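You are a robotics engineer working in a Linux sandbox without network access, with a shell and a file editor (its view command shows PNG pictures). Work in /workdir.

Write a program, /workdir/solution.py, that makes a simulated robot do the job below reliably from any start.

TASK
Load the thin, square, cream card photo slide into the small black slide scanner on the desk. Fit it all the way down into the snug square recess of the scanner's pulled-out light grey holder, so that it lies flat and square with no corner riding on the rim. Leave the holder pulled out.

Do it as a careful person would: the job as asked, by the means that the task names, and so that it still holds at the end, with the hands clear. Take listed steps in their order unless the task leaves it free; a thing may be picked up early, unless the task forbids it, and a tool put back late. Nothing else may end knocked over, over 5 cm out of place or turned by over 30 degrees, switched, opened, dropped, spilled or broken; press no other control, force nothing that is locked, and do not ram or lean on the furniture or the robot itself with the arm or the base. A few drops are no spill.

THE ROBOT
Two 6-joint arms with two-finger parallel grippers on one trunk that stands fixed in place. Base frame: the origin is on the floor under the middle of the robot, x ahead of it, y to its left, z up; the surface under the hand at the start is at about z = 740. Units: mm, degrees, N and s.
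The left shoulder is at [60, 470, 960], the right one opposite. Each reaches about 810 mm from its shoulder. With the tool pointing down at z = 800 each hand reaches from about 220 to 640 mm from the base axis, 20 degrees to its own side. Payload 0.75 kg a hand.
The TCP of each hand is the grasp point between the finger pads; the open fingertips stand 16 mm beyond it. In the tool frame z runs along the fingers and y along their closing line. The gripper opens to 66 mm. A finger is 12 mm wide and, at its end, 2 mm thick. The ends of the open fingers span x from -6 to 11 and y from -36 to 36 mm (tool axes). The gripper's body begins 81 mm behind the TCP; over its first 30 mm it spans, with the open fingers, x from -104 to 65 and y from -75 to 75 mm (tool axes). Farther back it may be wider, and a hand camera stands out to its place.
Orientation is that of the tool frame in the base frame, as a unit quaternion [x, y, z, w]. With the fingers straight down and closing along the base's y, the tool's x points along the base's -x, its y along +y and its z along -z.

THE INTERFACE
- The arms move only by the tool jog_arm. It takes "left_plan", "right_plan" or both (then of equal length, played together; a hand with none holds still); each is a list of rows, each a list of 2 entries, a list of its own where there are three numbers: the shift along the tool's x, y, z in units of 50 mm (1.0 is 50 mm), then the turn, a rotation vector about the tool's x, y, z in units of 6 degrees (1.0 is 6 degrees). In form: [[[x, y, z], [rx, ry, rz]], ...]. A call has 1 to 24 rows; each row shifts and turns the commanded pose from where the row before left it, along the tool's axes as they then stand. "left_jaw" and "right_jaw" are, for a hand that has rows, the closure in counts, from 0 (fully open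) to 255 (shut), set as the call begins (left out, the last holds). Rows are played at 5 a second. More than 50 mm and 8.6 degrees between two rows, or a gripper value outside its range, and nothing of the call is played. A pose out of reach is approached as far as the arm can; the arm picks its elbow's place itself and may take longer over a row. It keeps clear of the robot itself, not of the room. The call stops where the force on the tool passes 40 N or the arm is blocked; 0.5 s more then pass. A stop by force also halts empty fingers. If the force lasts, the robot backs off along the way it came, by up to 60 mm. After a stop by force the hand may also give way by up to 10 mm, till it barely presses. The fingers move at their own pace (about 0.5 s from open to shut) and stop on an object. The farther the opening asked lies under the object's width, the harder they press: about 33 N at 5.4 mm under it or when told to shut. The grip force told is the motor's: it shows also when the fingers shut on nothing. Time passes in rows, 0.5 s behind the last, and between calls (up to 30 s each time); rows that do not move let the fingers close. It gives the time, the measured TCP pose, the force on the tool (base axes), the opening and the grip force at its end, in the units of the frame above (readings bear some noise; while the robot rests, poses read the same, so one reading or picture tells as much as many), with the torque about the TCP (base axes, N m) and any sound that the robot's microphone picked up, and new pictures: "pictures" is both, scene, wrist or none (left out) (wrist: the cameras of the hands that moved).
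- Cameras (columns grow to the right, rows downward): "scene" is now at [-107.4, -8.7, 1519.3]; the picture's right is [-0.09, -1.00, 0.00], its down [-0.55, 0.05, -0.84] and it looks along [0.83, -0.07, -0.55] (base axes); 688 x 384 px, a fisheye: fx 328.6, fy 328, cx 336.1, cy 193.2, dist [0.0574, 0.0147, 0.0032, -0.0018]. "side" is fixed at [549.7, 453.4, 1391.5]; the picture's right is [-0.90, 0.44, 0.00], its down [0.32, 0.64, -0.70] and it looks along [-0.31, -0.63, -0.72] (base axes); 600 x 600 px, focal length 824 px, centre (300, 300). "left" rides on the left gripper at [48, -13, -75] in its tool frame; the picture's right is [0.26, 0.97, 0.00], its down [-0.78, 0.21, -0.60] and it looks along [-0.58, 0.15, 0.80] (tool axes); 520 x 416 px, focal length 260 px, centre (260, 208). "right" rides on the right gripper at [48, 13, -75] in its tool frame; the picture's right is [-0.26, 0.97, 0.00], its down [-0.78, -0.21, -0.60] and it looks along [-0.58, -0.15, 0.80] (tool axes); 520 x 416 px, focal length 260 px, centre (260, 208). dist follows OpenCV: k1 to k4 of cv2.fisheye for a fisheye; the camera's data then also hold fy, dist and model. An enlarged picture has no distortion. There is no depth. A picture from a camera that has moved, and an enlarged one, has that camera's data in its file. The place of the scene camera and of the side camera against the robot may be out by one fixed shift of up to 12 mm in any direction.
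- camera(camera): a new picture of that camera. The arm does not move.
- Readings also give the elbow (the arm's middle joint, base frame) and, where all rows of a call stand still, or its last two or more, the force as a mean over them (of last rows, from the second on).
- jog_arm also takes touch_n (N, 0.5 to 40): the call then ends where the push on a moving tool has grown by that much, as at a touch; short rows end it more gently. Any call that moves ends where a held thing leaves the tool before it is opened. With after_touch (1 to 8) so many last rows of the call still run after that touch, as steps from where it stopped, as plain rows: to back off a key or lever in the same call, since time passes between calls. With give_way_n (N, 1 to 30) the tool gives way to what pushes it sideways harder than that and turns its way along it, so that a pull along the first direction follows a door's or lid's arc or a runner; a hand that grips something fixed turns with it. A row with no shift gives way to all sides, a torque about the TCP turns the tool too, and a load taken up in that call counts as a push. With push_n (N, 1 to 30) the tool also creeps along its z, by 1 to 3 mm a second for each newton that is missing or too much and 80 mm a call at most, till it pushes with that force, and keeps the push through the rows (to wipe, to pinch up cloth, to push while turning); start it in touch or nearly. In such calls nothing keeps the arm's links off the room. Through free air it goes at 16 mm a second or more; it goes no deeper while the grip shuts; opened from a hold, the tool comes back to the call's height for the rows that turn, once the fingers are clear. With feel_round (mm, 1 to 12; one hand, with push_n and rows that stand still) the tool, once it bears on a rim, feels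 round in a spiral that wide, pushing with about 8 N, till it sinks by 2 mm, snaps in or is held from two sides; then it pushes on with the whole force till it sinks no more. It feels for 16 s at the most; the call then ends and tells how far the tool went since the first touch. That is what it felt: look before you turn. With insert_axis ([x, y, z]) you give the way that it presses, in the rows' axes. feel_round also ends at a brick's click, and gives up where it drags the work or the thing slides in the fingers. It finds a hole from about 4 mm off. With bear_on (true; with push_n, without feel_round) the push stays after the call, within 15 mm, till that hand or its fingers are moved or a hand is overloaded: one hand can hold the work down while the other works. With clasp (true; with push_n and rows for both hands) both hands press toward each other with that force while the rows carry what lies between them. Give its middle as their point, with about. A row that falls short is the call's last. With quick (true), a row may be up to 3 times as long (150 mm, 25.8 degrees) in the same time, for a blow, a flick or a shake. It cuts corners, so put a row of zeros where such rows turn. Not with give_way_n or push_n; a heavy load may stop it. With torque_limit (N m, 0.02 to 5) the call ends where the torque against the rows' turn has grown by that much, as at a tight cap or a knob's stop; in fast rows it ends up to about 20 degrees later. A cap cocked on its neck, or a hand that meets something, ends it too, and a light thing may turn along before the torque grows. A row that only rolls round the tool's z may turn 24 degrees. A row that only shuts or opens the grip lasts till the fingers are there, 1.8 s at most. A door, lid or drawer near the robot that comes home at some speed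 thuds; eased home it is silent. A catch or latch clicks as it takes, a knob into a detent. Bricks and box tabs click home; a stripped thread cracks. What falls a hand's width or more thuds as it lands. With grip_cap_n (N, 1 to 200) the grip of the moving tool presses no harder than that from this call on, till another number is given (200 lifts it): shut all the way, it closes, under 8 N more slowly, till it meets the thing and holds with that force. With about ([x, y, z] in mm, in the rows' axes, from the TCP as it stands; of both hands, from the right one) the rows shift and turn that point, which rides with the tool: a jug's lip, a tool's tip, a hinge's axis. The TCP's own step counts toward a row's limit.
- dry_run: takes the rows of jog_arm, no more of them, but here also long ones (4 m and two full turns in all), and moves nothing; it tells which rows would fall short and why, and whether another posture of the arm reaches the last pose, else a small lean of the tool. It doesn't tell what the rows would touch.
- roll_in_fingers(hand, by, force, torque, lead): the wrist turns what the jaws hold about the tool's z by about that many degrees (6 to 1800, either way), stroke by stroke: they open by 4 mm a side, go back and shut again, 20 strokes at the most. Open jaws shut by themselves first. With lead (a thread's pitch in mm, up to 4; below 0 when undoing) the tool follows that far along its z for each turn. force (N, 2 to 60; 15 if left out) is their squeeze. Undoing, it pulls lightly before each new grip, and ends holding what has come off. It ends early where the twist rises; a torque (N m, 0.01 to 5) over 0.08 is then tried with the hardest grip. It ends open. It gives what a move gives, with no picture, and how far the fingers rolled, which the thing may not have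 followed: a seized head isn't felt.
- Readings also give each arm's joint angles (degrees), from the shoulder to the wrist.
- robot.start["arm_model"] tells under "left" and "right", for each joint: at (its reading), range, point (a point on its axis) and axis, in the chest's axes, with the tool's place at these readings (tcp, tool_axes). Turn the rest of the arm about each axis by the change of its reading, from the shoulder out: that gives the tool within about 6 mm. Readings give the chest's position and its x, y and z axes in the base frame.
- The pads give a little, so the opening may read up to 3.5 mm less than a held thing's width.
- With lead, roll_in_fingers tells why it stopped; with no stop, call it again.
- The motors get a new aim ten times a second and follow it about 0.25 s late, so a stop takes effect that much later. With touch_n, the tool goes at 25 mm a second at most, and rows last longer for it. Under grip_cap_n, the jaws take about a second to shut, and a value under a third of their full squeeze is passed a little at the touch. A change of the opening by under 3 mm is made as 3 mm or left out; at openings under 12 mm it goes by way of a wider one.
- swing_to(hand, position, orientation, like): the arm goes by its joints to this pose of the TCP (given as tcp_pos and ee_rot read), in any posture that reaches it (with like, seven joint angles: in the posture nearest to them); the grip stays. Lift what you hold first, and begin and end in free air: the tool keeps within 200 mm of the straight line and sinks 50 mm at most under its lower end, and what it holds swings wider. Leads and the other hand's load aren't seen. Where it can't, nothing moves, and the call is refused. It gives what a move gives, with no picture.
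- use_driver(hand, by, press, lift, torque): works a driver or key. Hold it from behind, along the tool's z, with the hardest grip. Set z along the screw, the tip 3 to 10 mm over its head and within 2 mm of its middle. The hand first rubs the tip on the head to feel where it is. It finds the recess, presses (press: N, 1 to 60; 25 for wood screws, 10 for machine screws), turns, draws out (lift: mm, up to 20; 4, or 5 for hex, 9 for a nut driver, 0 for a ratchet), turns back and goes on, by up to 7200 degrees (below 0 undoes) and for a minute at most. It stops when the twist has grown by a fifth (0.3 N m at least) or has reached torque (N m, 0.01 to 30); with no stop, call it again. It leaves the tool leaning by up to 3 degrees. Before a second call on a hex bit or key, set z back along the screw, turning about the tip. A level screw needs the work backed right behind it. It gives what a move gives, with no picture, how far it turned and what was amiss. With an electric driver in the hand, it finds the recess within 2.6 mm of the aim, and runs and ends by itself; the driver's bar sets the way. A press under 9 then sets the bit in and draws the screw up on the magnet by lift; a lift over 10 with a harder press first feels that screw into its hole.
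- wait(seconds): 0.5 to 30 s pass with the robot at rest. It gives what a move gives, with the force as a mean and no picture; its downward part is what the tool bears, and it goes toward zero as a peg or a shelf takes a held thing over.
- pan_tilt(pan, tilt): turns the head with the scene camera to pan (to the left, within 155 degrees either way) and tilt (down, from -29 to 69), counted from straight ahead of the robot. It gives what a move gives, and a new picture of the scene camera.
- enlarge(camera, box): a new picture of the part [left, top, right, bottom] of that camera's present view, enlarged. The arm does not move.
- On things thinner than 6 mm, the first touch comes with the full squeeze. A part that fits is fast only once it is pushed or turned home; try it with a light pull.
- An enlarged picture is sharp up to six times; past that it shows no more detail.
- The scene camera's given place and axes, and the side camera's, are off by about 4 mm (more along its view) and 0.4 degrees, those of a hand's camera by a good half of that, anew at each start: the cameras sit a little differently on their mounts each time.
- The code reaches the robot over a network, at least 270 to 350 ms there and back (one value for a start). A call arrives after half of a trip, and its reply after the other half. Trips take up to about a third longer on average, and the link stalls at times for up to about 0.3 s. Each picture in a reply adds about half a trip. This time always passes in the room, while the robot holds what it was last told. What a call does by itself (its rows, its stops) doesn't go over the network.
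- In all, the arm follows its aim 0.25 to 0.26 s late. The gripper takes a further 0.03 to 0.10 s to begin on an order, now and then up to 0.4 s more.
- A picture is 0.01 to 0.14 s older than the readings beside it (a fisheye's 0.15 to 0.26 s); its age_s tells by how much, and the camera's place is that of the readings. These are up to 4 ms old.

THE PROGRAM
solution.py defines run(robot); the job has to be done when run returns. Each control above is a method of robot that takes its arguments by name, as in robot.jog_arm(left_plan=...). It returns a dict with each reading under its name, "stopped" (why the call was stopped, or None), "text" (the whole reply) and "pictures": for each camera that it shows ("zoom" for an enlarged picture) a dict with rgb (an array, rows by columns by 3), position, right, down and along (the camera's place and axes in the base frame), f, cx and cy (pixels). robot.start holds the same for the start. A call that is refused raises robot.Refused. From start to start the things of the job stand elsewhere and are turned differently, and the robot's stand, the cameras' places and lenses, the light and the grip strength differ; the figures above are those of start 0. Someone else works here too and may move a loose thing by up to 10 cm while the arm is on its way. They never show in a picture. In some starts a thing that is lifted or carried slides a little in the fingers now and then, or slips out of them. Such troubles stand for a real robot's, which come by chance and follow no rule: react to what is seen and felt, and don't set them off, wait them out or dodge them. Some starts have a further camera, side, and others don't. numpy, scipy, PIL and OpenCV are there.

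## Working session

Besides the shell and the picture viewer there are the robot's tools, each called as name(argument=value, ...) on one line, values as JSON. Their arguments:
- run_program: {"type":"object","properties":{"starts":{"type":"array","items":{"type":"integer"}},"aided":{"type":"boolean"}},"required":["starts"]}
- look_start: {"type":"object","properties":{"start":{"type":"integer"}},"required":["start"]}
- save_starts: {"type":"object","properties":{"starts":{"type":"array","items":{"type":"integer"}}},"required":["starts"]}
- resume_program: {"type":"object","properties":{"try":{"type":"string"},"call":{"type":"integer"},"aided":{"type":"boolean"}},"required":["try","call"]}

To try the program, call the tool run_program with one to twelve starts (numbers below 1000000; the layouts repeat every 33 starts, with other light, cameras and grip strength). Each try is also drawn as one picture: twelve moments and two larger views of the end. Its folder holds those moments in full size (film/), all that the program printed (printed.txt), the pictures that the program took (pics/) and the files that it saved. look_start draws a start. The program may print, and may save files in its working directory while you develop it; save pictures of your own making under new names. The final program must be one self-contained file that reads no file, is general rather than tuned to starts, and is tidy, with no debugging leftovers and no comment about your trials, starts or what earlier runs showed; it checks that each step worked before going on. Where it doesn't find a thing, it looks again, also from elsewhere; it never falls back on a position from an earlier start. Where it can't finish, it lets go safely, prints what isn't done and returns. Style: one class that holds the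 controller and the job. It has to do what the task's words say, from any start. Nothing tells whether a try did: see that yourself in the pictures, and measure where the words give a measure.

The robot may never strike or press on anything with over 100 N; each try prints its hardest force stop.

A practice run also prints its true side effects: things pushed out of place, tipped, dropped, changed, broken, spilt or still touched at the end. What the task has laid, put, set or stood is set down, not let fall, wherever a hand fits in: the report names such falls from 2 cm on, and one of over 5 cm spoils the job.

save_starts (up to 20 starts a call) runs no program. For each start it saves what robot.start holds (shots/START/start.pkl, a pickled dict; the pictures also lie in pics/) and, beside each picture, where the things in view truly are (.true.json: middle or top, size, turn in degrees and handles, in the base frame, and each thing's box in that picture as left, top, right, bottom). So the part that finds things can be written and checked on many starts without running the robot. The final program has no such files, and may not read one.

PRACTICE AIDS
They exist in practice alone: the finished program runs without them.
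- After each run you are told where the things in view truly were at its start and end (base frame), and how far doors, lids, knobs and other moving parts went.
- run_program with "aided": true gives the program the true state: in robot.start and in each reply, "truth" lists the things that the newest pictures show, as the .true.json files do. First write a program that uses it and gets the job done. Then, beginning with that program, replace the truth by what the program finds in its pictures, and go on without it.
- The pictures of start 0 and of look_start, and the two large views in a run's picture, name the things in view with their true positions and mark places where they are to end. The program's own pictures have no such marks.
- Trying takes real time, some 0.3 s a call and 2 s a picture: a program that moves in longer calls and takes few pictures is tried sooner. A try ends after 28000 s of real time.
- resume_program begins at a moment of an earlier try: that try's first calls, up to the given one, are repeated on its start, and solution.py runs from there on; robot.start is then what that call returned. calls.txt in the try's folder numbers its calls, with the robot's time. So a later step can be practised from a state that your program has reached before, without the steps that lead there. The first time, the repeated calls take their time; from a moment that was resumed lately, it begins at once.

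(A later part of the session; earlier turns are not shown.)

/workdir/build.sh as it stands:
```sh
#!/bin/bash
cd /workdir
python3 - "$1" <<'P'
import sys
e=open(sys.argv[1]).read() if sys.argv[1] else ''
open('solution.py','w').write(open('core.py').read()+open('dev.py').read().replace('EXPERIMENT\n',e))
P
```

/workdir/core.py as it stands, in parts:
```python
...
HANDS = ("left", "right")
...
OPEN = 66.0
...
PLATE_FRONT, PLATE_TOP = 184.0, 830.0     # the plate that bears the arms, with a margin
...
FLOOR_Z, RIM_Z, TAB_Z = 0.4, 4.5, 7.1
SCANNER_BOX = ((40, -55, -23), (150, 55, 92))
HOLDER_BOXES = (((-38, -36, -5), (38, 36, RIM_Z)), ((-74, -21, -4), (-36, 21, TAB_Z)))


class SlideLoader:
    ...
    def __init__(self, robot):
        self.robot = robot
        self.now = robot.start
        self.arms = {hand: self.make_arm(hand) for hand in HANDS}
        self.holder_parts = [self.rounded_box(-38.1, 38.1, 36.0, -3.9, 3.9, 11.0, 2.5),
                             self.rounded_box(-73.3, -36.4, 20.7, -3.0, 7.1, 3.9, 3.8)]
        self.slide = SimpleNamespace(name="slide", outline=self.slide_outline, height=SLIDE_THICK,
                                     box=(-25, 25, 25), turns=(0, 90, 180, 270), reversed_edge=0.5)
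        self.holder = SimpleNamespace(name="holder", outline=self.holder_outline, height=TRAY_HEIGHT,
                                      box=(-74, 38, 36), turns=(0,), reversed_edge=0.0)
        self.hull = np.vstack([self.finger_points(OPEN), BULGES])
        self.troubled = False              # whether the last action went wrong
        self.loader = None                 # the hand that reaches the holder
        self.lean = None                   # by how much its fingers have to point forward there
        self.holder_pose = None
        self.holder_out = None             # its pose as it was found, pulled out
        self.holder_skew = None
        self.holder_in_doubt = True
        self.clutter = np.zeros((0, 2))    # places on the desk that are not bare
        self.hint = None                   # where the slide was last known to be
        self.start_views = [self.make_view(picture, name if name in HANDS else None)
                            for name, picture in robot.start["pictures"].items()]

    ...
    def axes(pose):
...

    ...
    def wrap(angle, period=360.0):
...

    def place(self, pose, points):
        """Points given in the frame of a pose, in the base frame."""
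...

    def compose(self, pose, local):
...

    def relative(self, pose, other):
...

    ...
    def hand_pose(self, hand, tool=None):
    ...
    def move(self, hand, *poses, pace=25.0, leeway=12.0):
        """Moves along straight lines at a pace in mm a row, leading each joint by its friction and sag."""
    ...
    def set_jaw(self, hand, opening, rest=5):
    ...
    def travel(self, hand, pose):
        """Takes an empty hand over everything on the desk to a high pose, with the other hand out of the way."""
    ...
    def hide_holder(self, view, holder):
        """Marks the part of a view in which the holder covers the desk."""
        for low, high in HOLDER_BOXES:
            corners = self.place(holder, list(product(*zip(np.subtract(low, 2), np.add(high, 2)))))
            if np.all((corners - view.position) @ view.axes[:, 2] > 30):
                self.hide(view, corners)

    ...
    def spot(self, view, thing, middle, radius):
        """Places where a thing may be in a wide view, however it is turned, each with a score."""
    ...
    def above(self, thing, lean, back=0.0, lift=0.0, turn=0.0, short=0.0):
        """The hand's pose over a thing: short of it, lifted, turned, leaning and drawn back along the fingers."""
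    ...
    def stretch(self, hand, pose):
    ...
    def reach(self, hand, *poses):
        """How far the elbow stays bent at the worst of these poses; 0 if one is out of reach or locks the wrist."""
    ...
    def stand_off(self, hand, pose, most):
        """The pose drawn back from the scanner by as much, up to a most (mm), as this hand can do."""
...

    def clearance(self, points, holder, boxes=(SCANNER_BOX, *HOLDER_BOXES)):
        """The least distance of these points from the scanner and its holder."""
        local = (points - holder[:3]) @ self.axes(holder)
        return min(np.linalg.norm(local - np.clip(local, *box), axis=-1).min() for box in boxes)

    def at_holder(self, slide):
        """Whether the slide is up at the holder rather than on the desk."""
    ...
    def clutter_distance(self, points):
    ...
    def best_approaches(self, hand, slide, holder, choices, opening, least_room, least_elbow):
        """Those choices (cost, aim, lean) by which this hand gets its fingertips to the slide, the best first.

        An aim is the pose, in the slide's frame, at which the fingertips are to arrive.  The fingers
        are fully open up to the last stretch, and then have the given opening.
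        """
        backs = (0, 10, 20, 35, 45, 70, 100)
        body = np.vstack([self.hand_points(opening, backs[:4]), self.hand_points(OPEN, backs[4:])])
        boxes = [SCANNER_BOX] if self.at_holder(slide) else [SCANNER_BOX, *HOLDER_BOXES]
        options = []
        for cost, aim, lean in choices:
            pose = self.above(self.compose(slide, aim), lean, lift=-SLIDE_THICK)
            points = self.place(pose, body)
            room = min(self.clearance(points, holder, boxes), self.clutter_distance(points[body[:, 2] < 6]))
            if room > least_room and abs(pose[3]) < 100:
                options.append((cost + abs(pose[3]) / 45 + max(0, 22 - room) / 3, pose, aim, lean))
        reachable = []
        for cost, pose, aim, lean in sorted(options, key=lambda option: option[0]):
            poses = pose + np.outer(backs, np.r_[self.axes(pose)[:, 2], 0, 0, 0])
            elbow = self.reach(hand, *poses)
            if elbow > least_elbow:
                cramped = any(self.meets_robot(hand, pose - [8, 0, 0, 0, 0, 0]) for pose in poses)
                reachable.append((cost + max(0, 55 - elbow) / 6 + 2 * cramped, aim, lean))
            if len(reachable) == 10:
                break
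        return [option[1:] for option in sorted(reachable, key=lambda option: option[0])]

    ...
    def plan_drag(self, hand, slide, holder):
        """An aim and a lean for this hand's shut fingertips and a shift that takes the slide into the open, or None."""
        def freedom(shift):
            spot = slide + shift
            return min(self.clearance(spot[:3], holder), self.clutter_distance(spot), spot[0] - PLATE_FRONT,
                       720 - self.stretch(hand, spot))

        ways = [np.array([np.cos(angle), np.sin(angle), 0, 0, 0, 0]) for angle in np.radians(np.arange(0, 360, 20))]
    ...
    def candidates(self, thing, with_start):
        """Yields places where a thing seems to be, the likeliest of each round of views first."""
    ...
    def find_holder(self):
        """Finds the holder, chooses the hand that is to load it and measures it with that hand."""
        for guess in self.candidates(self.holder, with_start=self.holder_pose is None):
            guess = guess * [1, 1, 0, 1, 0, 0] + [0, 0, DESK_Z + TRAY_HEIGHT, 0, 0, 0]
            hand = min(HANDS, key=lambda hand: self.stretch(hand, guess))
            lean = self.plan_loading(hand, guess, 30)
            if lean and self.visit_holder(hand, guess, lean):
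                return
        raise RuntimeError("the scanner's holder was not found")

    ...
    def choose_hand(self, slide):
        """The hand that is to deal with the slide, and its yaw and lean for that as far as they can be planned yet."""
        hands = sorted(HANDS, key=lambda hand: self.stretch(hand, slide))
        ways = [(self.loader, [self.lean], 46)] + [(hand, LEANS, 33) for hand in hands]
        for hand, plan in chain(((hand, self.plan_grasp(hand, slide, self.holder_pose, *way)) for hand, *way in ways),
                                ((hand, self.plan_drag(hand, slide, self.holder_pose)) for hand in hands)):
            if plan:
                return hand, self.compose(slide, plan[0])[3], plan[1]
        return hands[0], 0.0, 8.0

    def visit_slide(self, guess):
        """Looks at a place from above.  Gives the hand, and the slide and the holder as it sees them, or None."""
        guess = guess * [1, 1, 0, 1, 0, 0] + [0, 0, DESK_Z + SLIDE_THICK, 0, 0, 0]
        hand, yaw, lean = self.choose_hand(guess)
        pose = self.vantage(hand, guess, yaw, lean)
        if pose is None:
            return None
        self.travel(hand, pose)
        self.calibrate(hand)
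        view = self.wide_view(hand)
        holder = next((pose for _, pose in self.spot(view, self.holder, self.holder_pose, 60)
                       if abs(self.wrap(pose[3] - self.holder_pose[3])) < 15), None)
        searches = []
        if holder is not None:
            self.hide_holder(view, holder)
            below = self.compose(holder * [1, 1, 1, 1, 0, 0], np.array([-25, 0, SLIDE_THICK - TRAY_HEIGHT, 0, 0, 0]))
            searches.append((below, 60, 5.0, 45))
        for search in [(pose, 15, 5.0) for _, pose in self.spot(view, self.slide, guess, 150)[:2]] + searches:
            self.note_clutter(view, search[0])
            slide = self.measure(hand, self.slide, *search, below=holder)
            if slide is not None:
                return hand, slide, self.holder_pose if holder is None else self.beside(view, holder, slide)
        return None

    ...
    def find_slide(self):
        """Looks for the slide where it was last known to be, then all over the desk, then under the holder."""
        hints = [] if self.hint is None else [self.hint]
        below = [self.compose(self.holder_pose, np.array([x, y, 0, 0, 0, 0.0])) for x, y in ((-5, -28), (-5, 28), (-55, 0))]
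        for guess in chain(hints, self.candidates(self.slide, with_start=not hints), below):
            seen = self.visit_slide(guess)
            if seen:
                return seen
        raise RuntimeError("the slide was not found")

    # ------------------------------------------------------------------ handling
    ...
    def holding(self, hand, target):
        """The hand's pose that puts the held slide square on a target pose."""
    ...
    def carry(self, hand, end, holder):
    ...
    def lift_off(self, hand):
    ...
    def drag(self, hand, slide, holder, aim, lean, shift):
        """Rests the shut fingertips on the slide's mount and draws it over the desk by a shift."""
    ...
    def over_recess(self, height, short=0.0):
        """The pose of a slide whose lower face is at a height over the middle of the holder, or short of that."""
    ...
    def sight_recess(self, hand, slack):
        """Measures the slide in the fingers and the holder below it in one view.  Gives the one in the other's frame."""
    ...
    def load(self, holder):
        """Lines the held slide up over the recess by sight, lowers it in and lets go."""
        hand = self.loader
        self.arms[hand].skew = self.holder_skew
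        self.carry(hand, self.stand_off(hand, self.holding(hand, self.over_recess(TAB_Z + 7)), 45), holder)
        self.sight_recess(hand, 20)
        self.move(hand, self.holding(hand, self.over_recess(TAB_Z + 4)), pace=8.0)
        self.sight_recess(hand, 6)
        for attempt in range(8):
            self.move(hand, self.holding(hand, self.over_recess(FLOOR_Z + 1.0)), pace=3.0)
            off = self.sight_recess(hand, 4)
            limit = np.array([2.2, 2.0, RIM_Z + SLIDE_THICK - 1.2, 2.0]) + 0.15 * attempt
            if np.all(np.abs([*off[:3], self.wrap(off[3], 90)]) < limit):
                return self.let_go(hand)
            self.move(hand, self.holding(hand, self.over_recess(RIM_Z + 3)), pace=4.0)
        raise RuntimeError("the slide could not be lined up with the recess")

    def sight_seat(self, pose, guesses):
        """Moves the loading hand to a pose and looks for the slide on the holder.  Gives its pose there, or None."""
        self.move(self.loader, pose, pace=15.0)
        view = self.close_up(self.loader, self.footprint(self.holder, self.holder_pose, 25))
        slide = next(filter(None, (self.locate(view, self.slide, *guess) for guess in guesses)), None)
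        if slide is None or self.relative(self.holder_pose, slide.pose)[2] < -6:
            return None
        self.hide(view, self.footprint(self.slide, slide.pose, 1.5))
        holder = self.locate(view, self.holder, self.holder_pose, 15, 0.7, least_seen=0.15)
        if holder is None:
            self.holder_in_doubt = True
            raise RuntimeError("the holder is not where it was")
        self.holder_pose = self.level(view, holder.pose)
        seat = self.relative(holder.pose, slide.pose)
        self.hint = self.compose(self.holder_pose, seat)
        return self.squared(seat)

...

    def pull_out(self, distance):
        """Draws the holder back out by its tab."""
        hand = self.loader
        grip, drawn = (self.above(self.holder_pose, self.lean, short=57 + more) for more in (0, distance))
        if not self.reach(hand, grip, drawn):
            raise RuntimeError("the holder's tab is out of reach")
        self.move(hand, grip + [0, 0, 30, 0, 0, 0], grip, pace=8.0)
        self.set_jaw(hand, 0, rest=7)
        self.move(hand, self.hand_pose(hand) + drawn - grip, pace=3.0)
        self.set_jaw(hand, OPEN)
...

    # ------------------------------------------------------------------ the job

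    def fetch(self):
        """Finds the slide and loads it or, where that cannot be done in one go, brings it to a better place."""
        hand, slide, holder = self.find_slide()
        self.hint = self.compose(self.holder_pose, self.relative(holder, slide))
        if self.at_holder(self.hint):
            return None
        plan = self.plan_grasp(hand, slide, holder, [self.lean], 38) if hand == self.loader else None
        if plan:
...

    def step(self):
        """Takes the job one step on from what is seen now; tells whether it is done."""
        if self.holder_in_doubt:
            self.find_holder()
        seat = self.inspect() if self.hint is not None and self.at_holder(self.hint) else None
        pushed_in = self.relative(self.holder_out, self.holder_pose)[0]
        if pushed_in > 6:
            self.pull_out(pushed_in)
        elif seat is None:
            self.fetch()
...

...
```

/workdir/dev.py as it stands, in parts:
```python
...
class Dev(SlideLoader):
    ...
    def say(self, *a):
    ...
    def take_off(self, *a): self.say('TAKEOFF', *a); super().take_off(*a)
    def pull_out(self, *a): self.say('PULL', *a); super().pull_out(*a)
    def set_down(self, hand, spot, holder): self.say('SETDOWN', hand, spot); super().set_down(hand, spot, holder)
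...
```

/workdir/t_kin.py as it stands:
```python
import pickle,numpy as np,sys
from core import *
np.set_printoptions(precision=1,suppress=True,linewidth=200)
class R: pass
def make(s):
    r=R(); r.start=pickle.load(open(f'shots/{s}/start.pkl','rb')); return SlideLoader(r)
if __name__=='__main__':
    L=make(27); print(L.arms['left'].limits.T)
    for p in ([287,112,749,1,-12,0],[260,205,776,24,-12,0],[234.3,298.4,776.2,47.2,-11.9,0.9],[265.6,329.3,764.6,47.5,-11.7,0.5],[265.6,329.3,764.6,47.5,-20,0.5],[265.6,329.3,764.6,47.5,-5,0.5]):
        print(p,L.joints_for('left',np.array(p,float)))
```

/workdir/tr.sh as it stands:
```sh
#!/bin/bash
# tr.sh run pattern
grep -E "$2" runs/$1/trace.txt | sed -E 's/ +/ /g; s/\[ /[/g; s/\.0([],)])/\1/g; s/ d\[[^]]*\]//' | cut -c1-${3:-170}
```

View /workdir/pics/a.png

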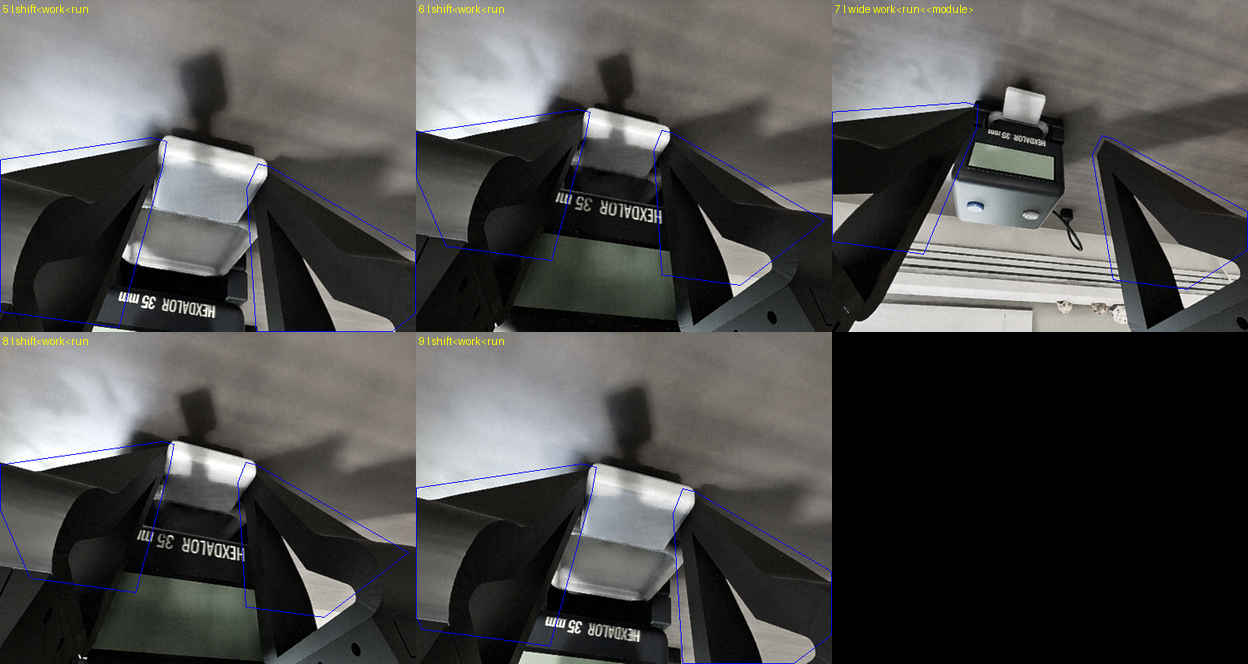

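```bash
cd /workdir && python3 - <<'E'
s=open('core.py').read()
def rep(a,b,n=1):
    global s
    assert s.count(a)==n,(a,s.count(a))
    s=s.replace(a,b)
rep('''HOLDER_BOXES = (((-38, -36, -5), (38, 36, RIM_Z)), ((-74, -21, -4), (-36, 21, TAB_Z)))
''','''HOLDER_BOXES = np.array([((-38, -36, -5), (38, 36, RIM_Z)), ((-74, -21, -4), (-36, 21, TAB_Z))])
TAB_WIDTH = 41.0
STOW = 72.0                               # how far the holder is pushed in to bare the desk below it
''')
rep('''        self.holder_in_doubt = True
        self.clutter''','''        self.holder_in_doubt = True
        self.stowed = 0.0                  # how far it has been pushed in on purpose
        self.clutter''')
rep('''        for low, high in HOLDER_BOXES:
            corners = self.place(holder, list(product(*zip(np.subtract(low, 2), np.add(high, 2)))))''',
'''        for low, high in self.holder_boxes():
            corners = self.place(holder, list(product(*zip(low - 2, high + 2))))''')
rep('''    def clearance(self, points, holder, boxes=(SCANNER_BOX, *HOLDER_BOXES)):
        """The least distance of these points from the scanner and its holder."""
        local = (points - holder[:3]) @ self.axes(holder)
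''','''    def holder_boxes(self):
        return HOLDER_BOXES + [self.stowed, 0, 0]

    def clearance(self, points, holder, boxes=None):
        """The least distance of these points from the scanner and its holder, or from other boxes in its frame."""
        local = (points - holder[:3]) @ self.axes(holder)
        boxes = (SCANNER_BOX, *self.holder_boxes()) if boxes is None else boxes
''')
rep('''        boxes = [SCANNER_BOX] if self.at_holder(slide) else [SCANNER_BOX, *HOLDER_BOXES]
''','''        boxes = [SCANNER_BOX] if self.at_holder(slide) else None
''')
rep('''            return min(self.clearance(spot[:3], holder), self.clutter_distance(spot), spot[0] - PLATE_FRONT,
                       720 - self.stretch(hand, spot))
''','''            return min(self.clearance(spot[:3], holder, (SCANNER_BOX, *HOLDER_BOXES)), self.clutter_distance(spot),
                       spot[0] - PLATE_FRONT, 720 - self.stretch(hand, spot))
''')
rep('''        for guess in self.candidates(self.holder, with_start=self.holder_pose is None):
''','''        known = [] if self.holder_pose is None else [self.holder_pose]
        for guess in chain(known, self.candidates(self.holder, with_start=not known)):
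''')
rep('''        hands = sorted(HANDS, key=lambda hand: self.stretch(hand, slide))
''','''        hands = [self.loader] if self.stowed else sorted(HANDS, key=lambda hand: self.stretch(hand, slide))
''')
rep('''        holder = next((pose for _, pose in self.spot(view, self.holder, self.holder_pose, 60)
                       if abs(self.wrap(pose[3] - self.holder_pose[3])) < 15), None)
''','''        sightings = [(1.0, self.holder_pose)] if self.stowed else self.spot(view, self.holder, self.holder_pose, 60)
        holder = next((pose for _, pose in sightings if abs(self.wrap(pose[3] - self.holder_pose[3])) < 15), None)
''')
rep('''        """Looks for the slide where it was last known to be, then all over the desk, then under the holder."""
        hints = [] if self.hint is None else [self.hint]
        below = [self.compose(self.holder_pose, np.array([x, y, 0, 0, 0, 0.0])) for x, y in ((-5, -28), (-5, 28), (-55, 0))]
        for guess in chain(hints, self.candidates(self.slide, with_start=not hints), below):
            seen = self.visit_slide(guess)
            if seen:
                return seen
        raise RuntimeError("the slide was not found")
''','''        """Looks for the slide where it was last known to be, then all over the desk, then close by the holder."""
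        known = [] if self.hint is None else [self.hint]
        guesses = chain(known, self.candidates(self.slide, with_start=not known), [self.over_recess(0, 60)])
        return next(filter(None, map(self.visit_slide, guesses)), None)
''')
a=s.index('    def pull_out(self'); b=s.index('    # ------------------------------------------------------------------ the job')
s=s[:a]+'''    def shift_holder(self, start, end):
        """Slides the holder by its tab; start and end tell how far in it stands from its measured pose."""
        hand = self.loader
        ways = ([self.above(self.holder_pose, self.lean, short=short - depth) for depth in (start, end - 2)]
                for short in (62, 54, 46))
        grip, last = next((way for way in ways if self.reach(hand, *way)), (None, None))
        if grip is None:
            raise RuntimeError("the holder's tab is out of reach")
        self.approach_holder(grip + [0, 0, 30, 0, 0, 0])
        self.move(hand, grip, pace=8.0)
        self.set_jaw(hand, 0, rest=7)
        if abs(self.now[hand + "_grip_width"] - TAB_WIDTH) > 4:
            raise RuntimeError("the fingers did not close on the holder's tab")
        self.stowed = max(end, 0.0)
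        self.move(hand, self.hand_pose(hand) + last - grip, pace=3.0)
        self.set_jaw(hand, OPEN)
        self.lift_off(hand)

    def uncover(self):
        """Pushes the holder in for a moment and draws the slide out into the open, if it lay below."""
        self.shift_holder(0.0, STOW)
        self.holder_in_doubt = True
        seen = self.visit_slide(self.over_recess(0, 10))
        plan = seen and self.plan_drag(*seen)
        if not plan:
            raise RuntimeError("the slide cannot be got at" if seen else "the slide was not found")
        self.hint = seen[1]
        self.drag(*seen, *plan)

'''+s[b:]
rep('''    def sight_seat(self, pose, guesses):
        """Moves the loading hand to a pose and looks for the slide on the holder.  Gives its pose there, or None."""
        self.move(self.loader, pose, pace=15.0)
''','''    def approach_holder(self, pose):
        """Takes the empty loading hand to a pose over the holder."""
        hand = self.loader
        if np.linalg.norm(self.hand_pose(hand)[:3] - pose[:3]) > 60:
            self.arms[hand].skew = self.holder_skew
            self.travel(hand, self.above(self.holder_pose, self.lean + 3, back=150, short=25))
        self.move(hand, pose, pace=15.0)

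    def sight_seat(self, pose, guesses):
        """Moves the loading hand to a pose and looks for the slide on the holder.  Gives its pose there, or None."""
        self.approach_holder(pose)
''')
rep('''        hand = self.loader
        self.arms[hand].skew = self.holder_skew
        pose = self.stand_off(hand, self.above(self.holder_pose, self.lean, 40), 30)
        if np.linalg.norm(self.hand_pose(hand)[:3] - pose[:3]) > 60:
            self.travel(hand, self.above(self.holder_pose, self.lean + 3, back=150, short=25))
''','''        self.arms[self.loader].skew = self.holder_skew
        pose = self.stand_off(self.loader, self.above(self.holder_pose, self.lean, 40), 30)
''')
rep('''        hand, slide, holder = self.find_slide()
        self.hint = self.compose(self.holder_pose, self.relative(holder, slide))
        if self.at_holder(self.hint):
            return None
''','''        seen = self.find_slide()
        if seen is None:
            return self.uncover()
        hand, slide, holder = seen
        self.hint = self.compose(self.holder_pose, self.relative(holder, slide))
        if self.at_holder(self.hint):
            return None
        if self.clearance(np.r_[slide[:2], holder[2]], holder, HOLDER_BOXES) < 1:
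            return self.uncover()
''')
rep('''        if self.holder_in_doubt:
            self.find_holder()
''','''        if self.stowed:
            self.shift_holder(self.stowed, 0.0)
        if self.holder_in_doubt:
            self.find_holder()
''')
rep('''            self.pull_out(pushed_in)
''','''            self.shift_holder(0.0, -pushed_in)
            self.holder_in_doubt = True
''')
open('core.py','w').write(s)
d=open('dev.py').read()
d=d.replace("def pull_out(self, *a): self.say('PULL', *a); super().pull_out(*a)","def shift_holder(self, *a): self.say('PULL', *a); super().shift_holder(*a)")
open('dev.py','w').write(d)
E
./build.sh exp_resume.py; python3 -c "
import ast;ast.parse(open('/workdir/solution.py').read())
from t_kin import *
L=make(17); h=np.array([265.6,329.3,764.6,47.5,0,0]); L.holder_pose=h
for lean in (12,9,6,3): print(lean,[round(L.reach('left',L.above(h,lean,short=s))) for s in (62,54,46,38)])
"
```

```text
12 [0, 0, 0, 0]
9 [0, 0, 0, 0]
6 [0, 0, 0, 0]
3 [0, 0, 0, 0]
```

resume_program(try="025_start5", call=25, aided=true)

```text
start 5: the program ran to its end; ended at 396 s after 185 calls; force stops 0; side effects: none; picture: runs/032_start5/film.png
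truly, at the start (base frame, mm): beach slide middle [413.0, -6.0, 741.0], turned -97.0 degrees; slide scanner holder well top [480.0, 50.0, 762.0], turned -90.0 degrees; slide scanner scan button middle [570.0, 20.0, 851.0], slid to -0.0 (shut 0.0, open 3.0); slide scanner power button middle [570.0, 80.0, 851.0], slid to -0.0 (shut 0.0, open 3.0); slide scanner holder middle [462.0, 50.0, 764.0], slid to 85.0 (shut 0.0, open 85.0); slide scanner middle [575.0, 50.0, 795.0], turned -90.0 degrees; wireless memory key middle [500.0, 250.0, 747.0], turned -90.0 degrees
truly, at the end (base frame, mm): beach slide middle [478.0, 52.0, 765.0], turned -91.0 degrees; slide scanner holder well top [476.0, 52.0, 762.0], turned -91.0 degrees; wireless memory key middle [500.0, 250.0, 747.0], turned -90.0 degrees; slide scanner power button middle [566.0, 81.0, 851.0], slid to -0.0 (shut 0.0, open 3.0); slide scanner holder middle [458.0, 52.0, 764.0], slid to 84.4 (shut 0.0, open 85.0); slide scanner scan button middle [565.0, 21.0, 851.0], slid to -0.0 (shut 0.0, open 3.0); slide scanner middle [571.0, 51.0, 795.0], turned -91.0 degrees
truly, parts that move: slide scanner scan button slides from 0 (shut) to 3 (open) mm: -0 at the start, -0 to -0 on the way, -0 at the end; slide scanner power button slides from 0 (shut) to 3 (open) mm: -0 at the start, -0 to -0 on the way, -0 at the end; slide scanner holder slides from 0 (shut) to 85 (open) mm: 85 at the start, 18.7 to 85 on the way, 84.4 at the end
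Trouble: stopped in row 15 (left hand): the held thing left the tool; the commanded pose is now the measured one
The slide lies in the recess.
```

```bash
cd /workdir && ./tr.sh 032_start5 'PULL|DRAG|TROUBLE|SETDOWN|SEAT|TAKEOFF|jaw 0|locate slide .*skew|touch' 170 | sed -E "s/RuntimeError//; s/'//g; s/array//g" | head -30
```

```text
 132.9 PULL 0.0 72.0
 143.6 jaw 0 39.7 13.2 ([458, 61, 741], -89, 0, [740, 743])
 163.7 [25] locate slide [454.3 72.4 738.9 96.2 -0.1 1.6] seen 1.00 sup 1.00 1.00 hand [-3. 68.2 135.1 -96.9 -25.9 2.7] skew [2.6 -3.2]
 163.7 DRAG left [-0.4 11. 0. -96.2 0. 0. ] 26 [-10.4 59.1 0. 0. 0. 0. ]
 168.9 [26] locate slide [459.6 72.9 741.8 96.5 0.1 -0.3] seen 1.00 sup 1.00 1.00 hand [3.5 52.9 83.1 -96.7 -25.5 0.3] skew [2.7 -2.9]
 171.3 [27] locate slide [459.3 72.2 741.4 96.7 0.1 -0.1] seen 1.00 sup 1.00 1.00 hand [2.8 32.3 36.1 -96.5 -25.6 0.1] skew [2.8 -2.8]
 174.6 jaw 0 18.0 0.2 ([458, 61, 741], -89, 0, [740, 743])
 178.5 touch [0.7 -3.2 0.6 0.1 -0.3 -0.6] [-11.94, 13.24, 10.72]
 187.8 PULL 72.0 0.0
 200.3 jaw 0 39.7 12.7 ([456, 106, 741], -93, 0, [740, 743])
 231.9 [33] locate slide [465.8 109. 748.5 92.9 -0.4 0.9] seen 1.00 sup 1.00 1.00 hand [103. 28.1 133.4 -175.6 -25. -1.1] skew [2.2 -2.1]
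 231.9 DRAG left [10.8 11. 0. -92.9 0. 0. ] 26 [-10.4 59.1 0. 0. 0. 0. ]
 241.0 [34] locate slide [455.6 116. 741.2 92.6 0.9 -1. ] seen 1.00 sup 0.93 1.00 hand [3.1 38.9 93.1 -92.8 -24.8 1. ] skew [3. -1.1]
 243.6 [35] locate slide [457.4 118.6 740.6 93. -0.3 1.1] seen 1.00 sup 0.95 1.00 hand [10.1 35.2 37.4 -93.1 -27.1 -0.1] skew [2.8 -2.1]
 246.7 jaw 0 33.9 0.1 ([456, 106, 741], -93, 0, [740, 743])
 250.9 touch [0.8 -3.7 0.9 0. -0.6 -0.6] [-11.17, 10.55, 11.73]
 264.8 [37] locate slide [454.6 160.1 742.3 91.5 0.1 -0.8] seen 1.00 sup 1.00 1.00 hand [18.4 40.9 152.9 -88.6 -10.6 0.8] skew [2.9 -1.3]
 271.4 [38] locate slide [455. 156.1 745.9 92. -0.8 0.1] seen 1.00 sup 1.00 1.00 hand [24.9 3.9 86.2 179.3 -12.7 0.4] skew [2.1 -1.4]
 273.9 [39] locate slide [454.2 156. 745.7 92.3 0. 0.1] seen 1.00 sup 1.00 1.00 hand [8.4 1.8 41.6 179.9 -12. 0.3] skew [2.1 -1.5]
 276.5 [40] locate slide [454.5 156.7 745.8 92.3 0.1 0.1] seen 1.00 sup 1.00 1.00 hand [3.3 1.6 11.6 179.9 -11.8 0.5] skew [2.2 -1.6]
 279.5 touch [0.6 1.9 -0.8 -0.3 0.3 0.4] [-15.9, 13.13, 12.7]
 282.0 jaw 0 49.3 11.9 ([452, 154, 742], -93, 0, [740, 743])
 288.7 TROUBLE (stopped in row 15 (left hand): the held thing left the tool; the commanded pose is now the measured one) [step, fetch, load, carry, 
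 305.0 SEAT None pushed -4.4 ([434, 117, 741], -48, 0, [740, 743])
 315.0 [44] locate slide [438. 119.3 746.1 137.2 -0.6 0.8] seen 1.00 sup 1.00 1.00 hand [47.2 -21.8 135.6 143. -24.2 -0.5] skew [2.7 -2.2]
 315.0 DRAG left [-2.9 -17.7 0. -137.2 0. 0. ] 26 [-10.4 59.1 0. 0. 0. 0. ]
 324.0 [45] locate slide [434.8 126.4 740.4 137.3 0.4 0.2] seen 0.99 sup 0.99 0.98 hand [18.3 10.5 90.1 -137.4 -25.9 0.8] skew [3.1 -2. ]
 326.4 [46] locate slide [436.1 126.8 740.8 137.5 0.2 -0.4] seen 1.00 sup 0.95 0.87 hand [16.1 -2.8 35.3 -137.5 -25.1 0.4] skew [3. -1.6]
 329.9 jaw 0 18.3 0.1 ([434, 117, 741], -48, 0, [740, 743])
 334.1 touch [0.5 -2.2 1.7 0.2 -0.2 -0.4] [-11.51, 9.7, 11.55]
```

```bash
cd /workdir && sed -i 's/for depth in (start, end - 2)\]/for depth in (start, end)]/' core.py && python3 - <<'E'
s=open('/workdir/core.py').read()
a='''        self.set_jaw(hand, 0, rest=7)
        self.move(hand, self.above(spot, lean, back=10), pace=10.0)'''
assert a in s
s=s.replace(a,a.replace('rest=7','rest=12'))
open('/workdir/core.py','w').write(s)
E
for d in runs/028_* runs/029_* runs/030_*; do echo -n "${d##*start} "; grep -E 'OFF' $d/trace.txt | tail -1 | sed -E 's/.*OFF (\[[^]]*\]).*/\1/; s/ +/ /g' | tr '\n' ' '; grep -c OFF $d/trace.txt | tr '\n' ' '; grep SEAT $d/trace.txt | tail -1 | sed -E 's/.*SEAT //; s/ +/ /g; s/\(\[.*//' ; done
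```

```text
100 [0.7 1. 2.9 0.5 0.5 0.2] 3 [0.4 0.8 3.3 0.4 1.9 0.1] pushed -2.6 
101 [-0.4 0.8 3.1 90.2 -0.3 1. ] 3 [0.1 0.6 3.3 0.8 2.2 0.5] pushed -1.5 
102 [ 0.1 -0.4 3.5 0.3 0. 0.4] 3 [-0.1 -0.3 3.3 0.4 1.8 0.3] pushed -1.1 
103 [ 0.1 0. 3.3 0.3 -0.3 0.3] 3 [-0.2 -0.1 3.3 0.1 1.8 0.3] pushed -1.1 
105 [ 0.3 1.1 4.8 -180. -0.4 0.1] 4 [-1.2 -0. 3.6 0.6 1.1 0.2] pushed -1.1 
106 [ -0.8 -0. 3.5 -179.8 -0.1 -0.2] 3 [-1.3 0.1 3.8 -0. 1.1 0.1] pushed -1.1 
107 [ 1.4 0.7 3.2 -180. -0.2 -0.2] 3 [-0.1 0. 3.8 -0.1 1.5 0.2] pushed 0.6 
108 [-1.2 0.8 2.8 0.3 1. 0.5] 3 [-1.4 1.4 3.2 0.7 1.6 0.4] pushed -3.2 
109 [ 0.6 -1.1 2.5 -0.8 0.4 0.5] 3 [-0.2 0.5 3.6 -0.3 1.2 0.1] pushed -0.8 
110 [ 0.8 1. 3.9 0.1 -0. 0.3] 3 [ 0.4 1. 3.3 -0.1 1.9 0. ] pushed -1.2 
111 [ 0.9 -1.9 5.5 -89.8 -0.1 0.3] 3 [ 0.4 -0.7 3.5 -0.7 2.2 -0.1] pushed -0.7 
99 [0.3 0. 5.1 0.1 0.6 0.5] 3 [ 0.1 -0.1 3.2 0. 1.8 0.2] pushed -0.9 
112 [0.4 0.1 2.7 0.1 1.1 0.1] 3 [-0.9 0.2 3.8 -0.1 1.1 -0.1] pushed -1.2 
113 [1.1 0. 5.5 0.4 0. 0.1] 3 [0.7 0. 3.6 0.6 1.1 0.1] pushed -0.5 
114 [ 0.1 -0.7 3.1 -89.6 0.4 -0.7] 3 [ 0.5 -0.8 3.3 0.5 2. 0.3] pushed -2.8 
115 [ 0.2 -0.2 2.6 179.5 -0.8 -0.2] 3 [ 0. -0.4 3.5 0.3 1.2 0.3] pushed -0.9 
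116 [ 1.6 -1.8 4.6 -89.4 0.1 -0. ] 3 [ 0.4 -0.2 3.7 -0.4 1.3 0. ] pushed -0.5 
117 [ 1.2 0.7 3.1 -89.6 0.2 -0.8] 3 [0.3 0.1 3.7 0.5 1.2 0.2] pushed -1.4 
118 [-0.5 1. 3.4 90.1 -0.2 1.6] 3 [-0.4 -0.1 3.1 0.9 1.8 0.5] pushed -3.2 
119 [ 0.6 0.9 3.3 -89.7 0.4 -0. ] 3 [-0.6 0.5 3.8 0.6 1.3 0.1] pushed -0.9 
120 [ 1.6 0.7 3. -89.5 0.4 -0.7] 4 [2.4 0.1 3.1 0.8 1.9 0.3] pushed -3.6 
121 [ 0.3 0.2 3.1 -179.4 -0.6 -0.5] 3 [-0.1 0.4 3.4 0.4 1.1 0.2] pushed -3.0 
122 [ 1. -1.2 3. 0.5 0.6 0.1] 3 [ 1.4 -1.2 3.2 0.9 1.8 0.2] pushed -2.6 
123 [ -0.3 -0. 3.8 -89.7 0.5 -0.6] 3 [-0.7 -0. 3.3 0.2 1.9 0.3] pushed -3.6 
124 [ -1. 0.4 3.3 -179.6 -0.3 -0.1] 3 [-2. 0.7 4.2 0.2 0.8 -0. ] pushed -1.8 
125 [ -0.3 1. 3.8 -180. -0.7 -0.2] 3 [-1.8 0. 3.6 0.1 1. 0.2] pushed -1.7 
126 [-0.3 0.5 3.2 90. -0.7 0.8] 3 [-0.2 -0. 3.6 0.4 1.1 0.3] pushed 0.3 
127 [-1.4 0.8 3.9 0.3 0.9 0.7] 3 [-1.6 0.4 3.3 0.3 1.7 0.3] pushed -3.3 
128 [ -2.3 -1.4 5.8 -180. -0.6 -0. ] 4 [-3.3 -0.4 4. -0.6 1. -0.2] pushed -0.8 
129 [0.1 0.4 2.8 0.3 0.8 0.6] 3 [-0.8 0.6 3.7 0.7 1. -0. ] pushed -1.0 
130 [ 0.5 0.9 3.3 179.9 -0.8 -0.3] 3 [-0.8 0.2 3.7 -0. 1.3 0.1] pushed -1.7 
131 [ 1.1 0.3 2.6 90.4 -0.5 1.4] 3 [-0.1 0.4 3.7 0.4 1.3 -0. ] pushed -1.1 
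```

```bash
cd /workdir && for d in runs/028_start{99,103,107} runs/030_start128; do grep SEAT $d/trace.txt | tail -1 | sed -E 's/.*pushed//'; done; python3 - <<'E'
from PIL import Image
im=Image.open('/workdir/runs/028_start99/film.png'); print(im.size)
import pickle,numpy as np
ims=[]
for r in ('028_start99','030_start128','029_start116'):
    L=pickle.load(open(f'/workdir/runs/{r}/log.pkl','rb'))
    ims.append(L[-1]['view'].rgb)
    print([t for t in L[-1]['truth'] if 'well' in t['name'] or 'beach' in t['name']])
L=pickle.load(open(f'/workdir/runs/028_start99/log.pkl','rb'))
W=np.vstack([np.hstack(ims[:2]),np.hstack([ims[2],L[4]['view'].rgb])])
Image.fromarray(W).resize((1400,1120),Image.LANCZOS).save('/workdir/pics/b.png')
E
```

```text
 -0.9 ([480.0, 100.0, 765.0], 180.0, 0, [763.0, 766.0])
 -1.1 ([430.0, 52.0, 765.0], 179.0, 0, [763.0, 766.0])
 0.6 ([431.0, 102.0, 765.0], -1.0, 0, [763.0, 766.0])
 -0.8 ([528.0, 49.0, 765.0], 0.0, 0, [763.0, 766.0])
(1280, 1000)
[{'name': 'beach slide', 'centre': [480.0, 100.0, 765.0], 'size': [50.0, 50.0, 3.0], 'yaw': 180.0, 'tilt': 0, 'foot_top_z': [763.0, 766.0]}, {'name': 'slide scanner holder well', 'top': [480.0, 100.0, 762.0], 'size': [58.0, 64.0], 'yaw': -90.0}]
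[{'name': 'beach slide', 'centre': [528.0, 49.0, 765.0], 'size': [50.0, 50.0, 3.0], 'yaw': 0.0, 'tilt': 0, 'foot_top_z': [763.0, 766.0]}, {'name': 'slide scanner holder well', 'top': [530.0, 49.0, 762.0], 'size': [58.0, 64.0], 'yaw': -90.0}]
[{'name': 'beach slide', 'centre': [271.0, 340.0, 765.0], 'size': [50.0, 50.0, 3.0], 'yaw': 136.0, 'tilt': 0, 'foot_top_z': [763.0, 766.0]}, {'name': 'slide scanner holder well', 'top': [270.0, 338.0, 762.0], 'size': [58.0, 64.0], 'yaw': -44.0}]
```

View /workdir/pics/b.png

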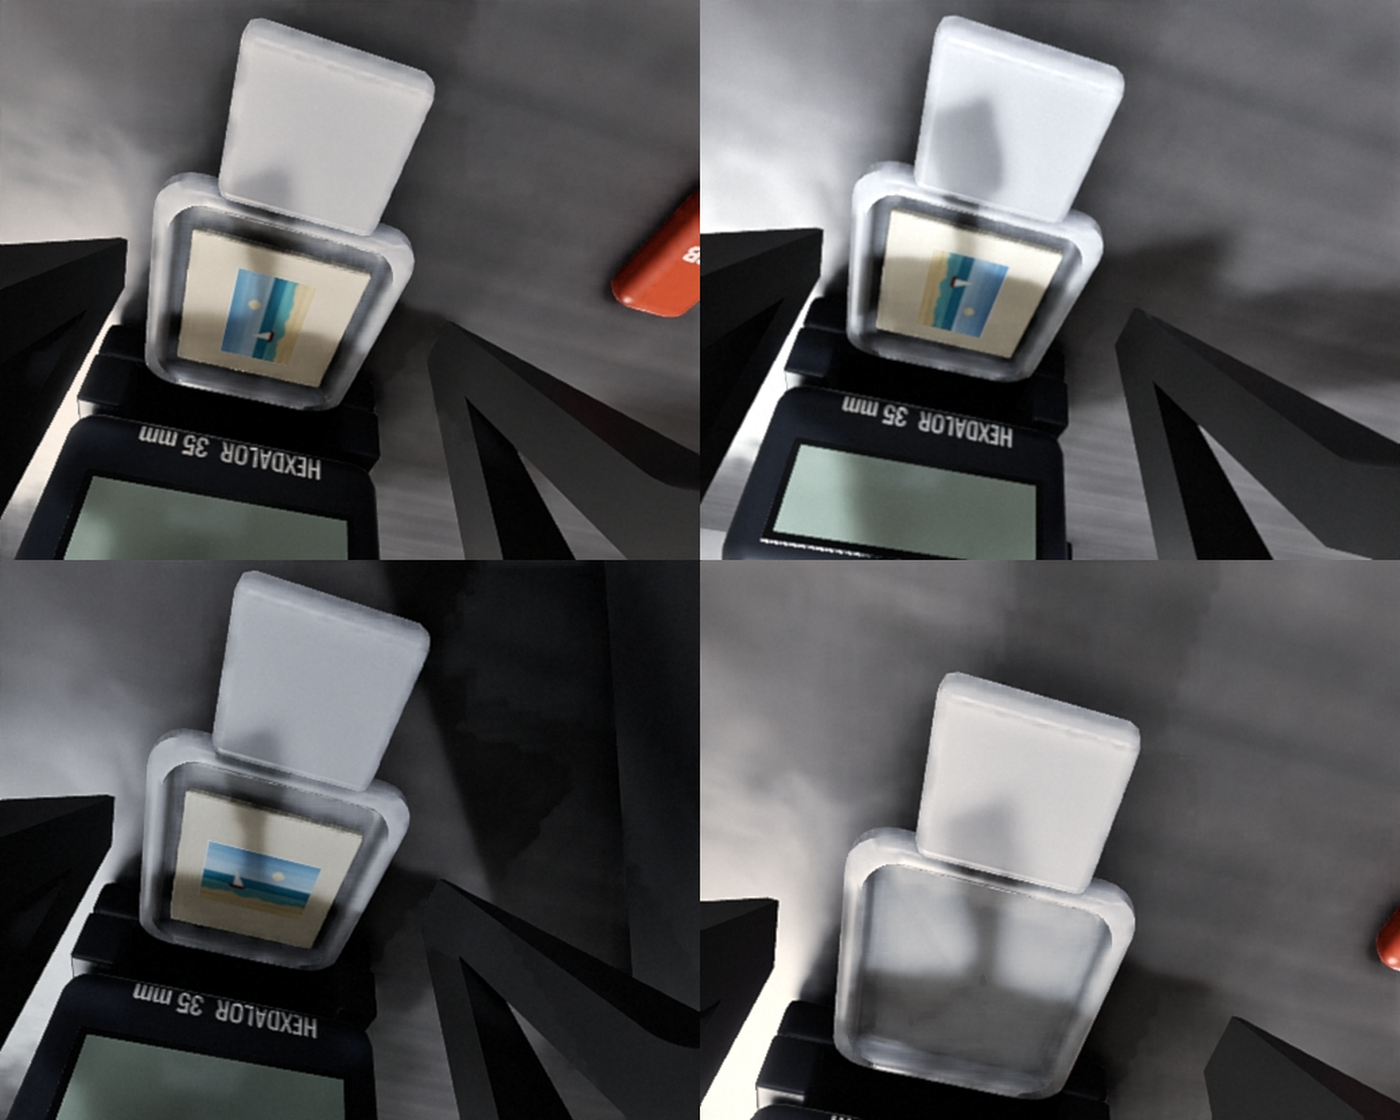

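View /workdir/runs/028_start99/film.png

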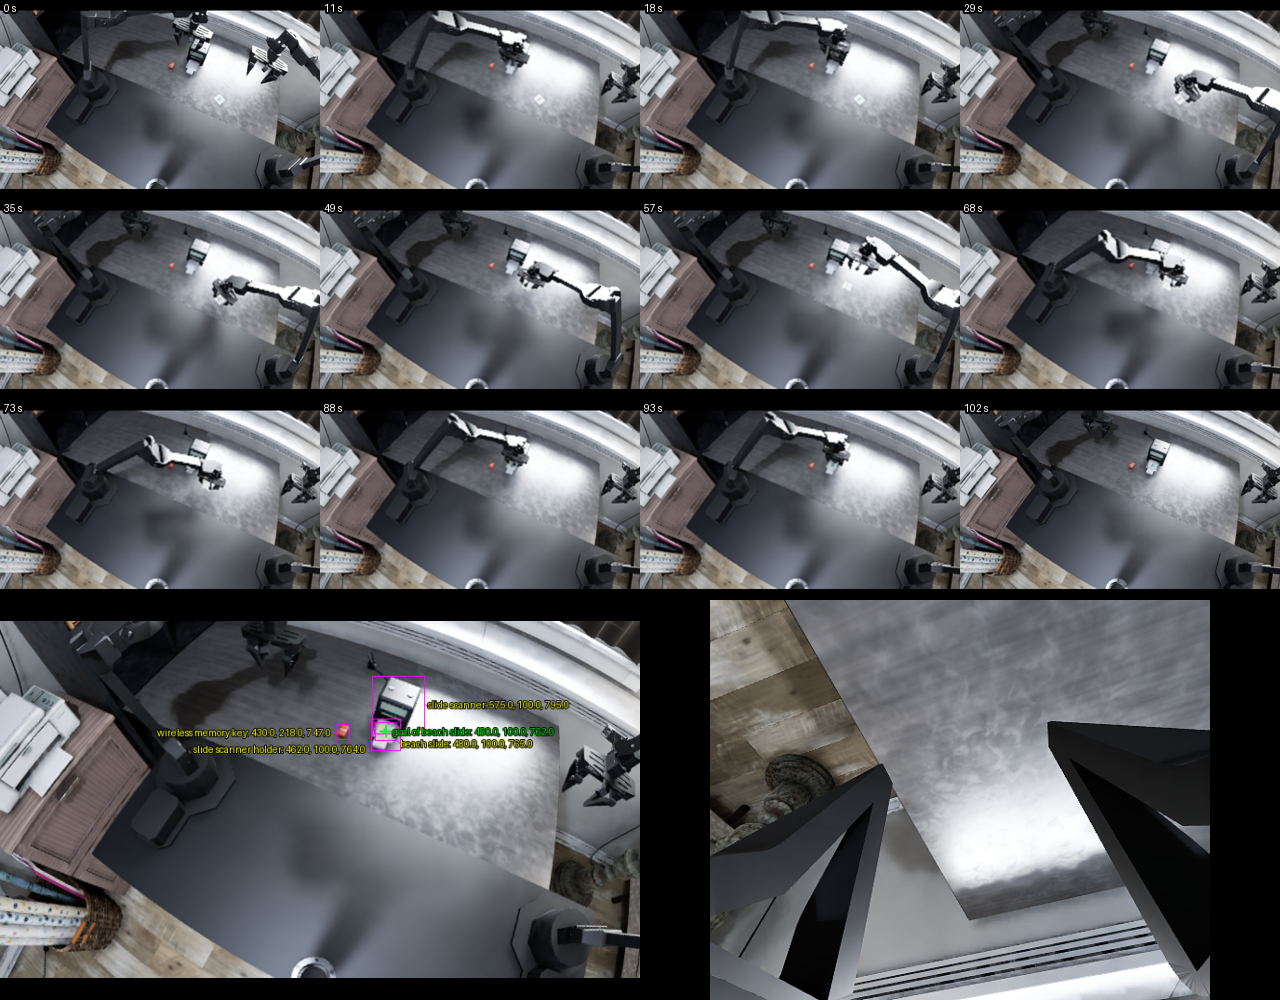

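```bash
cd /workdir && cat > exp_askew.py <<'E'
    spoiled = False
    def load(self, holder):
        if self.spoiled: return super().load(holder)
        hand = self.loader
        rng = np.random.default_rng(int(abs(sum(self.robot.start['left_tcp_pos'])) * 100 + self.robot.start['pictures']['left']['rgb'].sum()))
        self.arms[hand].skew = self.holder_skew
        self.carry(hand, self.stand_off(hand, self.holding(hand, self.over_recess(TAB_Z + 7)), 45), holder)
        self.sight_recess(hand, 20)
        off = np.array([rng.uniform(-22, 10), rng.uniform(-9, 9), 0, rng.uniform(-15, 15), 0, 0])
        self.move(hand, self.holding(hand, self.compose(self.over_recess(TAB_Z + 4), off)), pace=8.0)
        self.spoiled = True
        self.set_jaw(hand, OPEN)
        self.say('PULL off', off)
        raise RuntimeError('dropped on purpose')
E
./build.sh exp_askew.py
```

```text
(no output)
```

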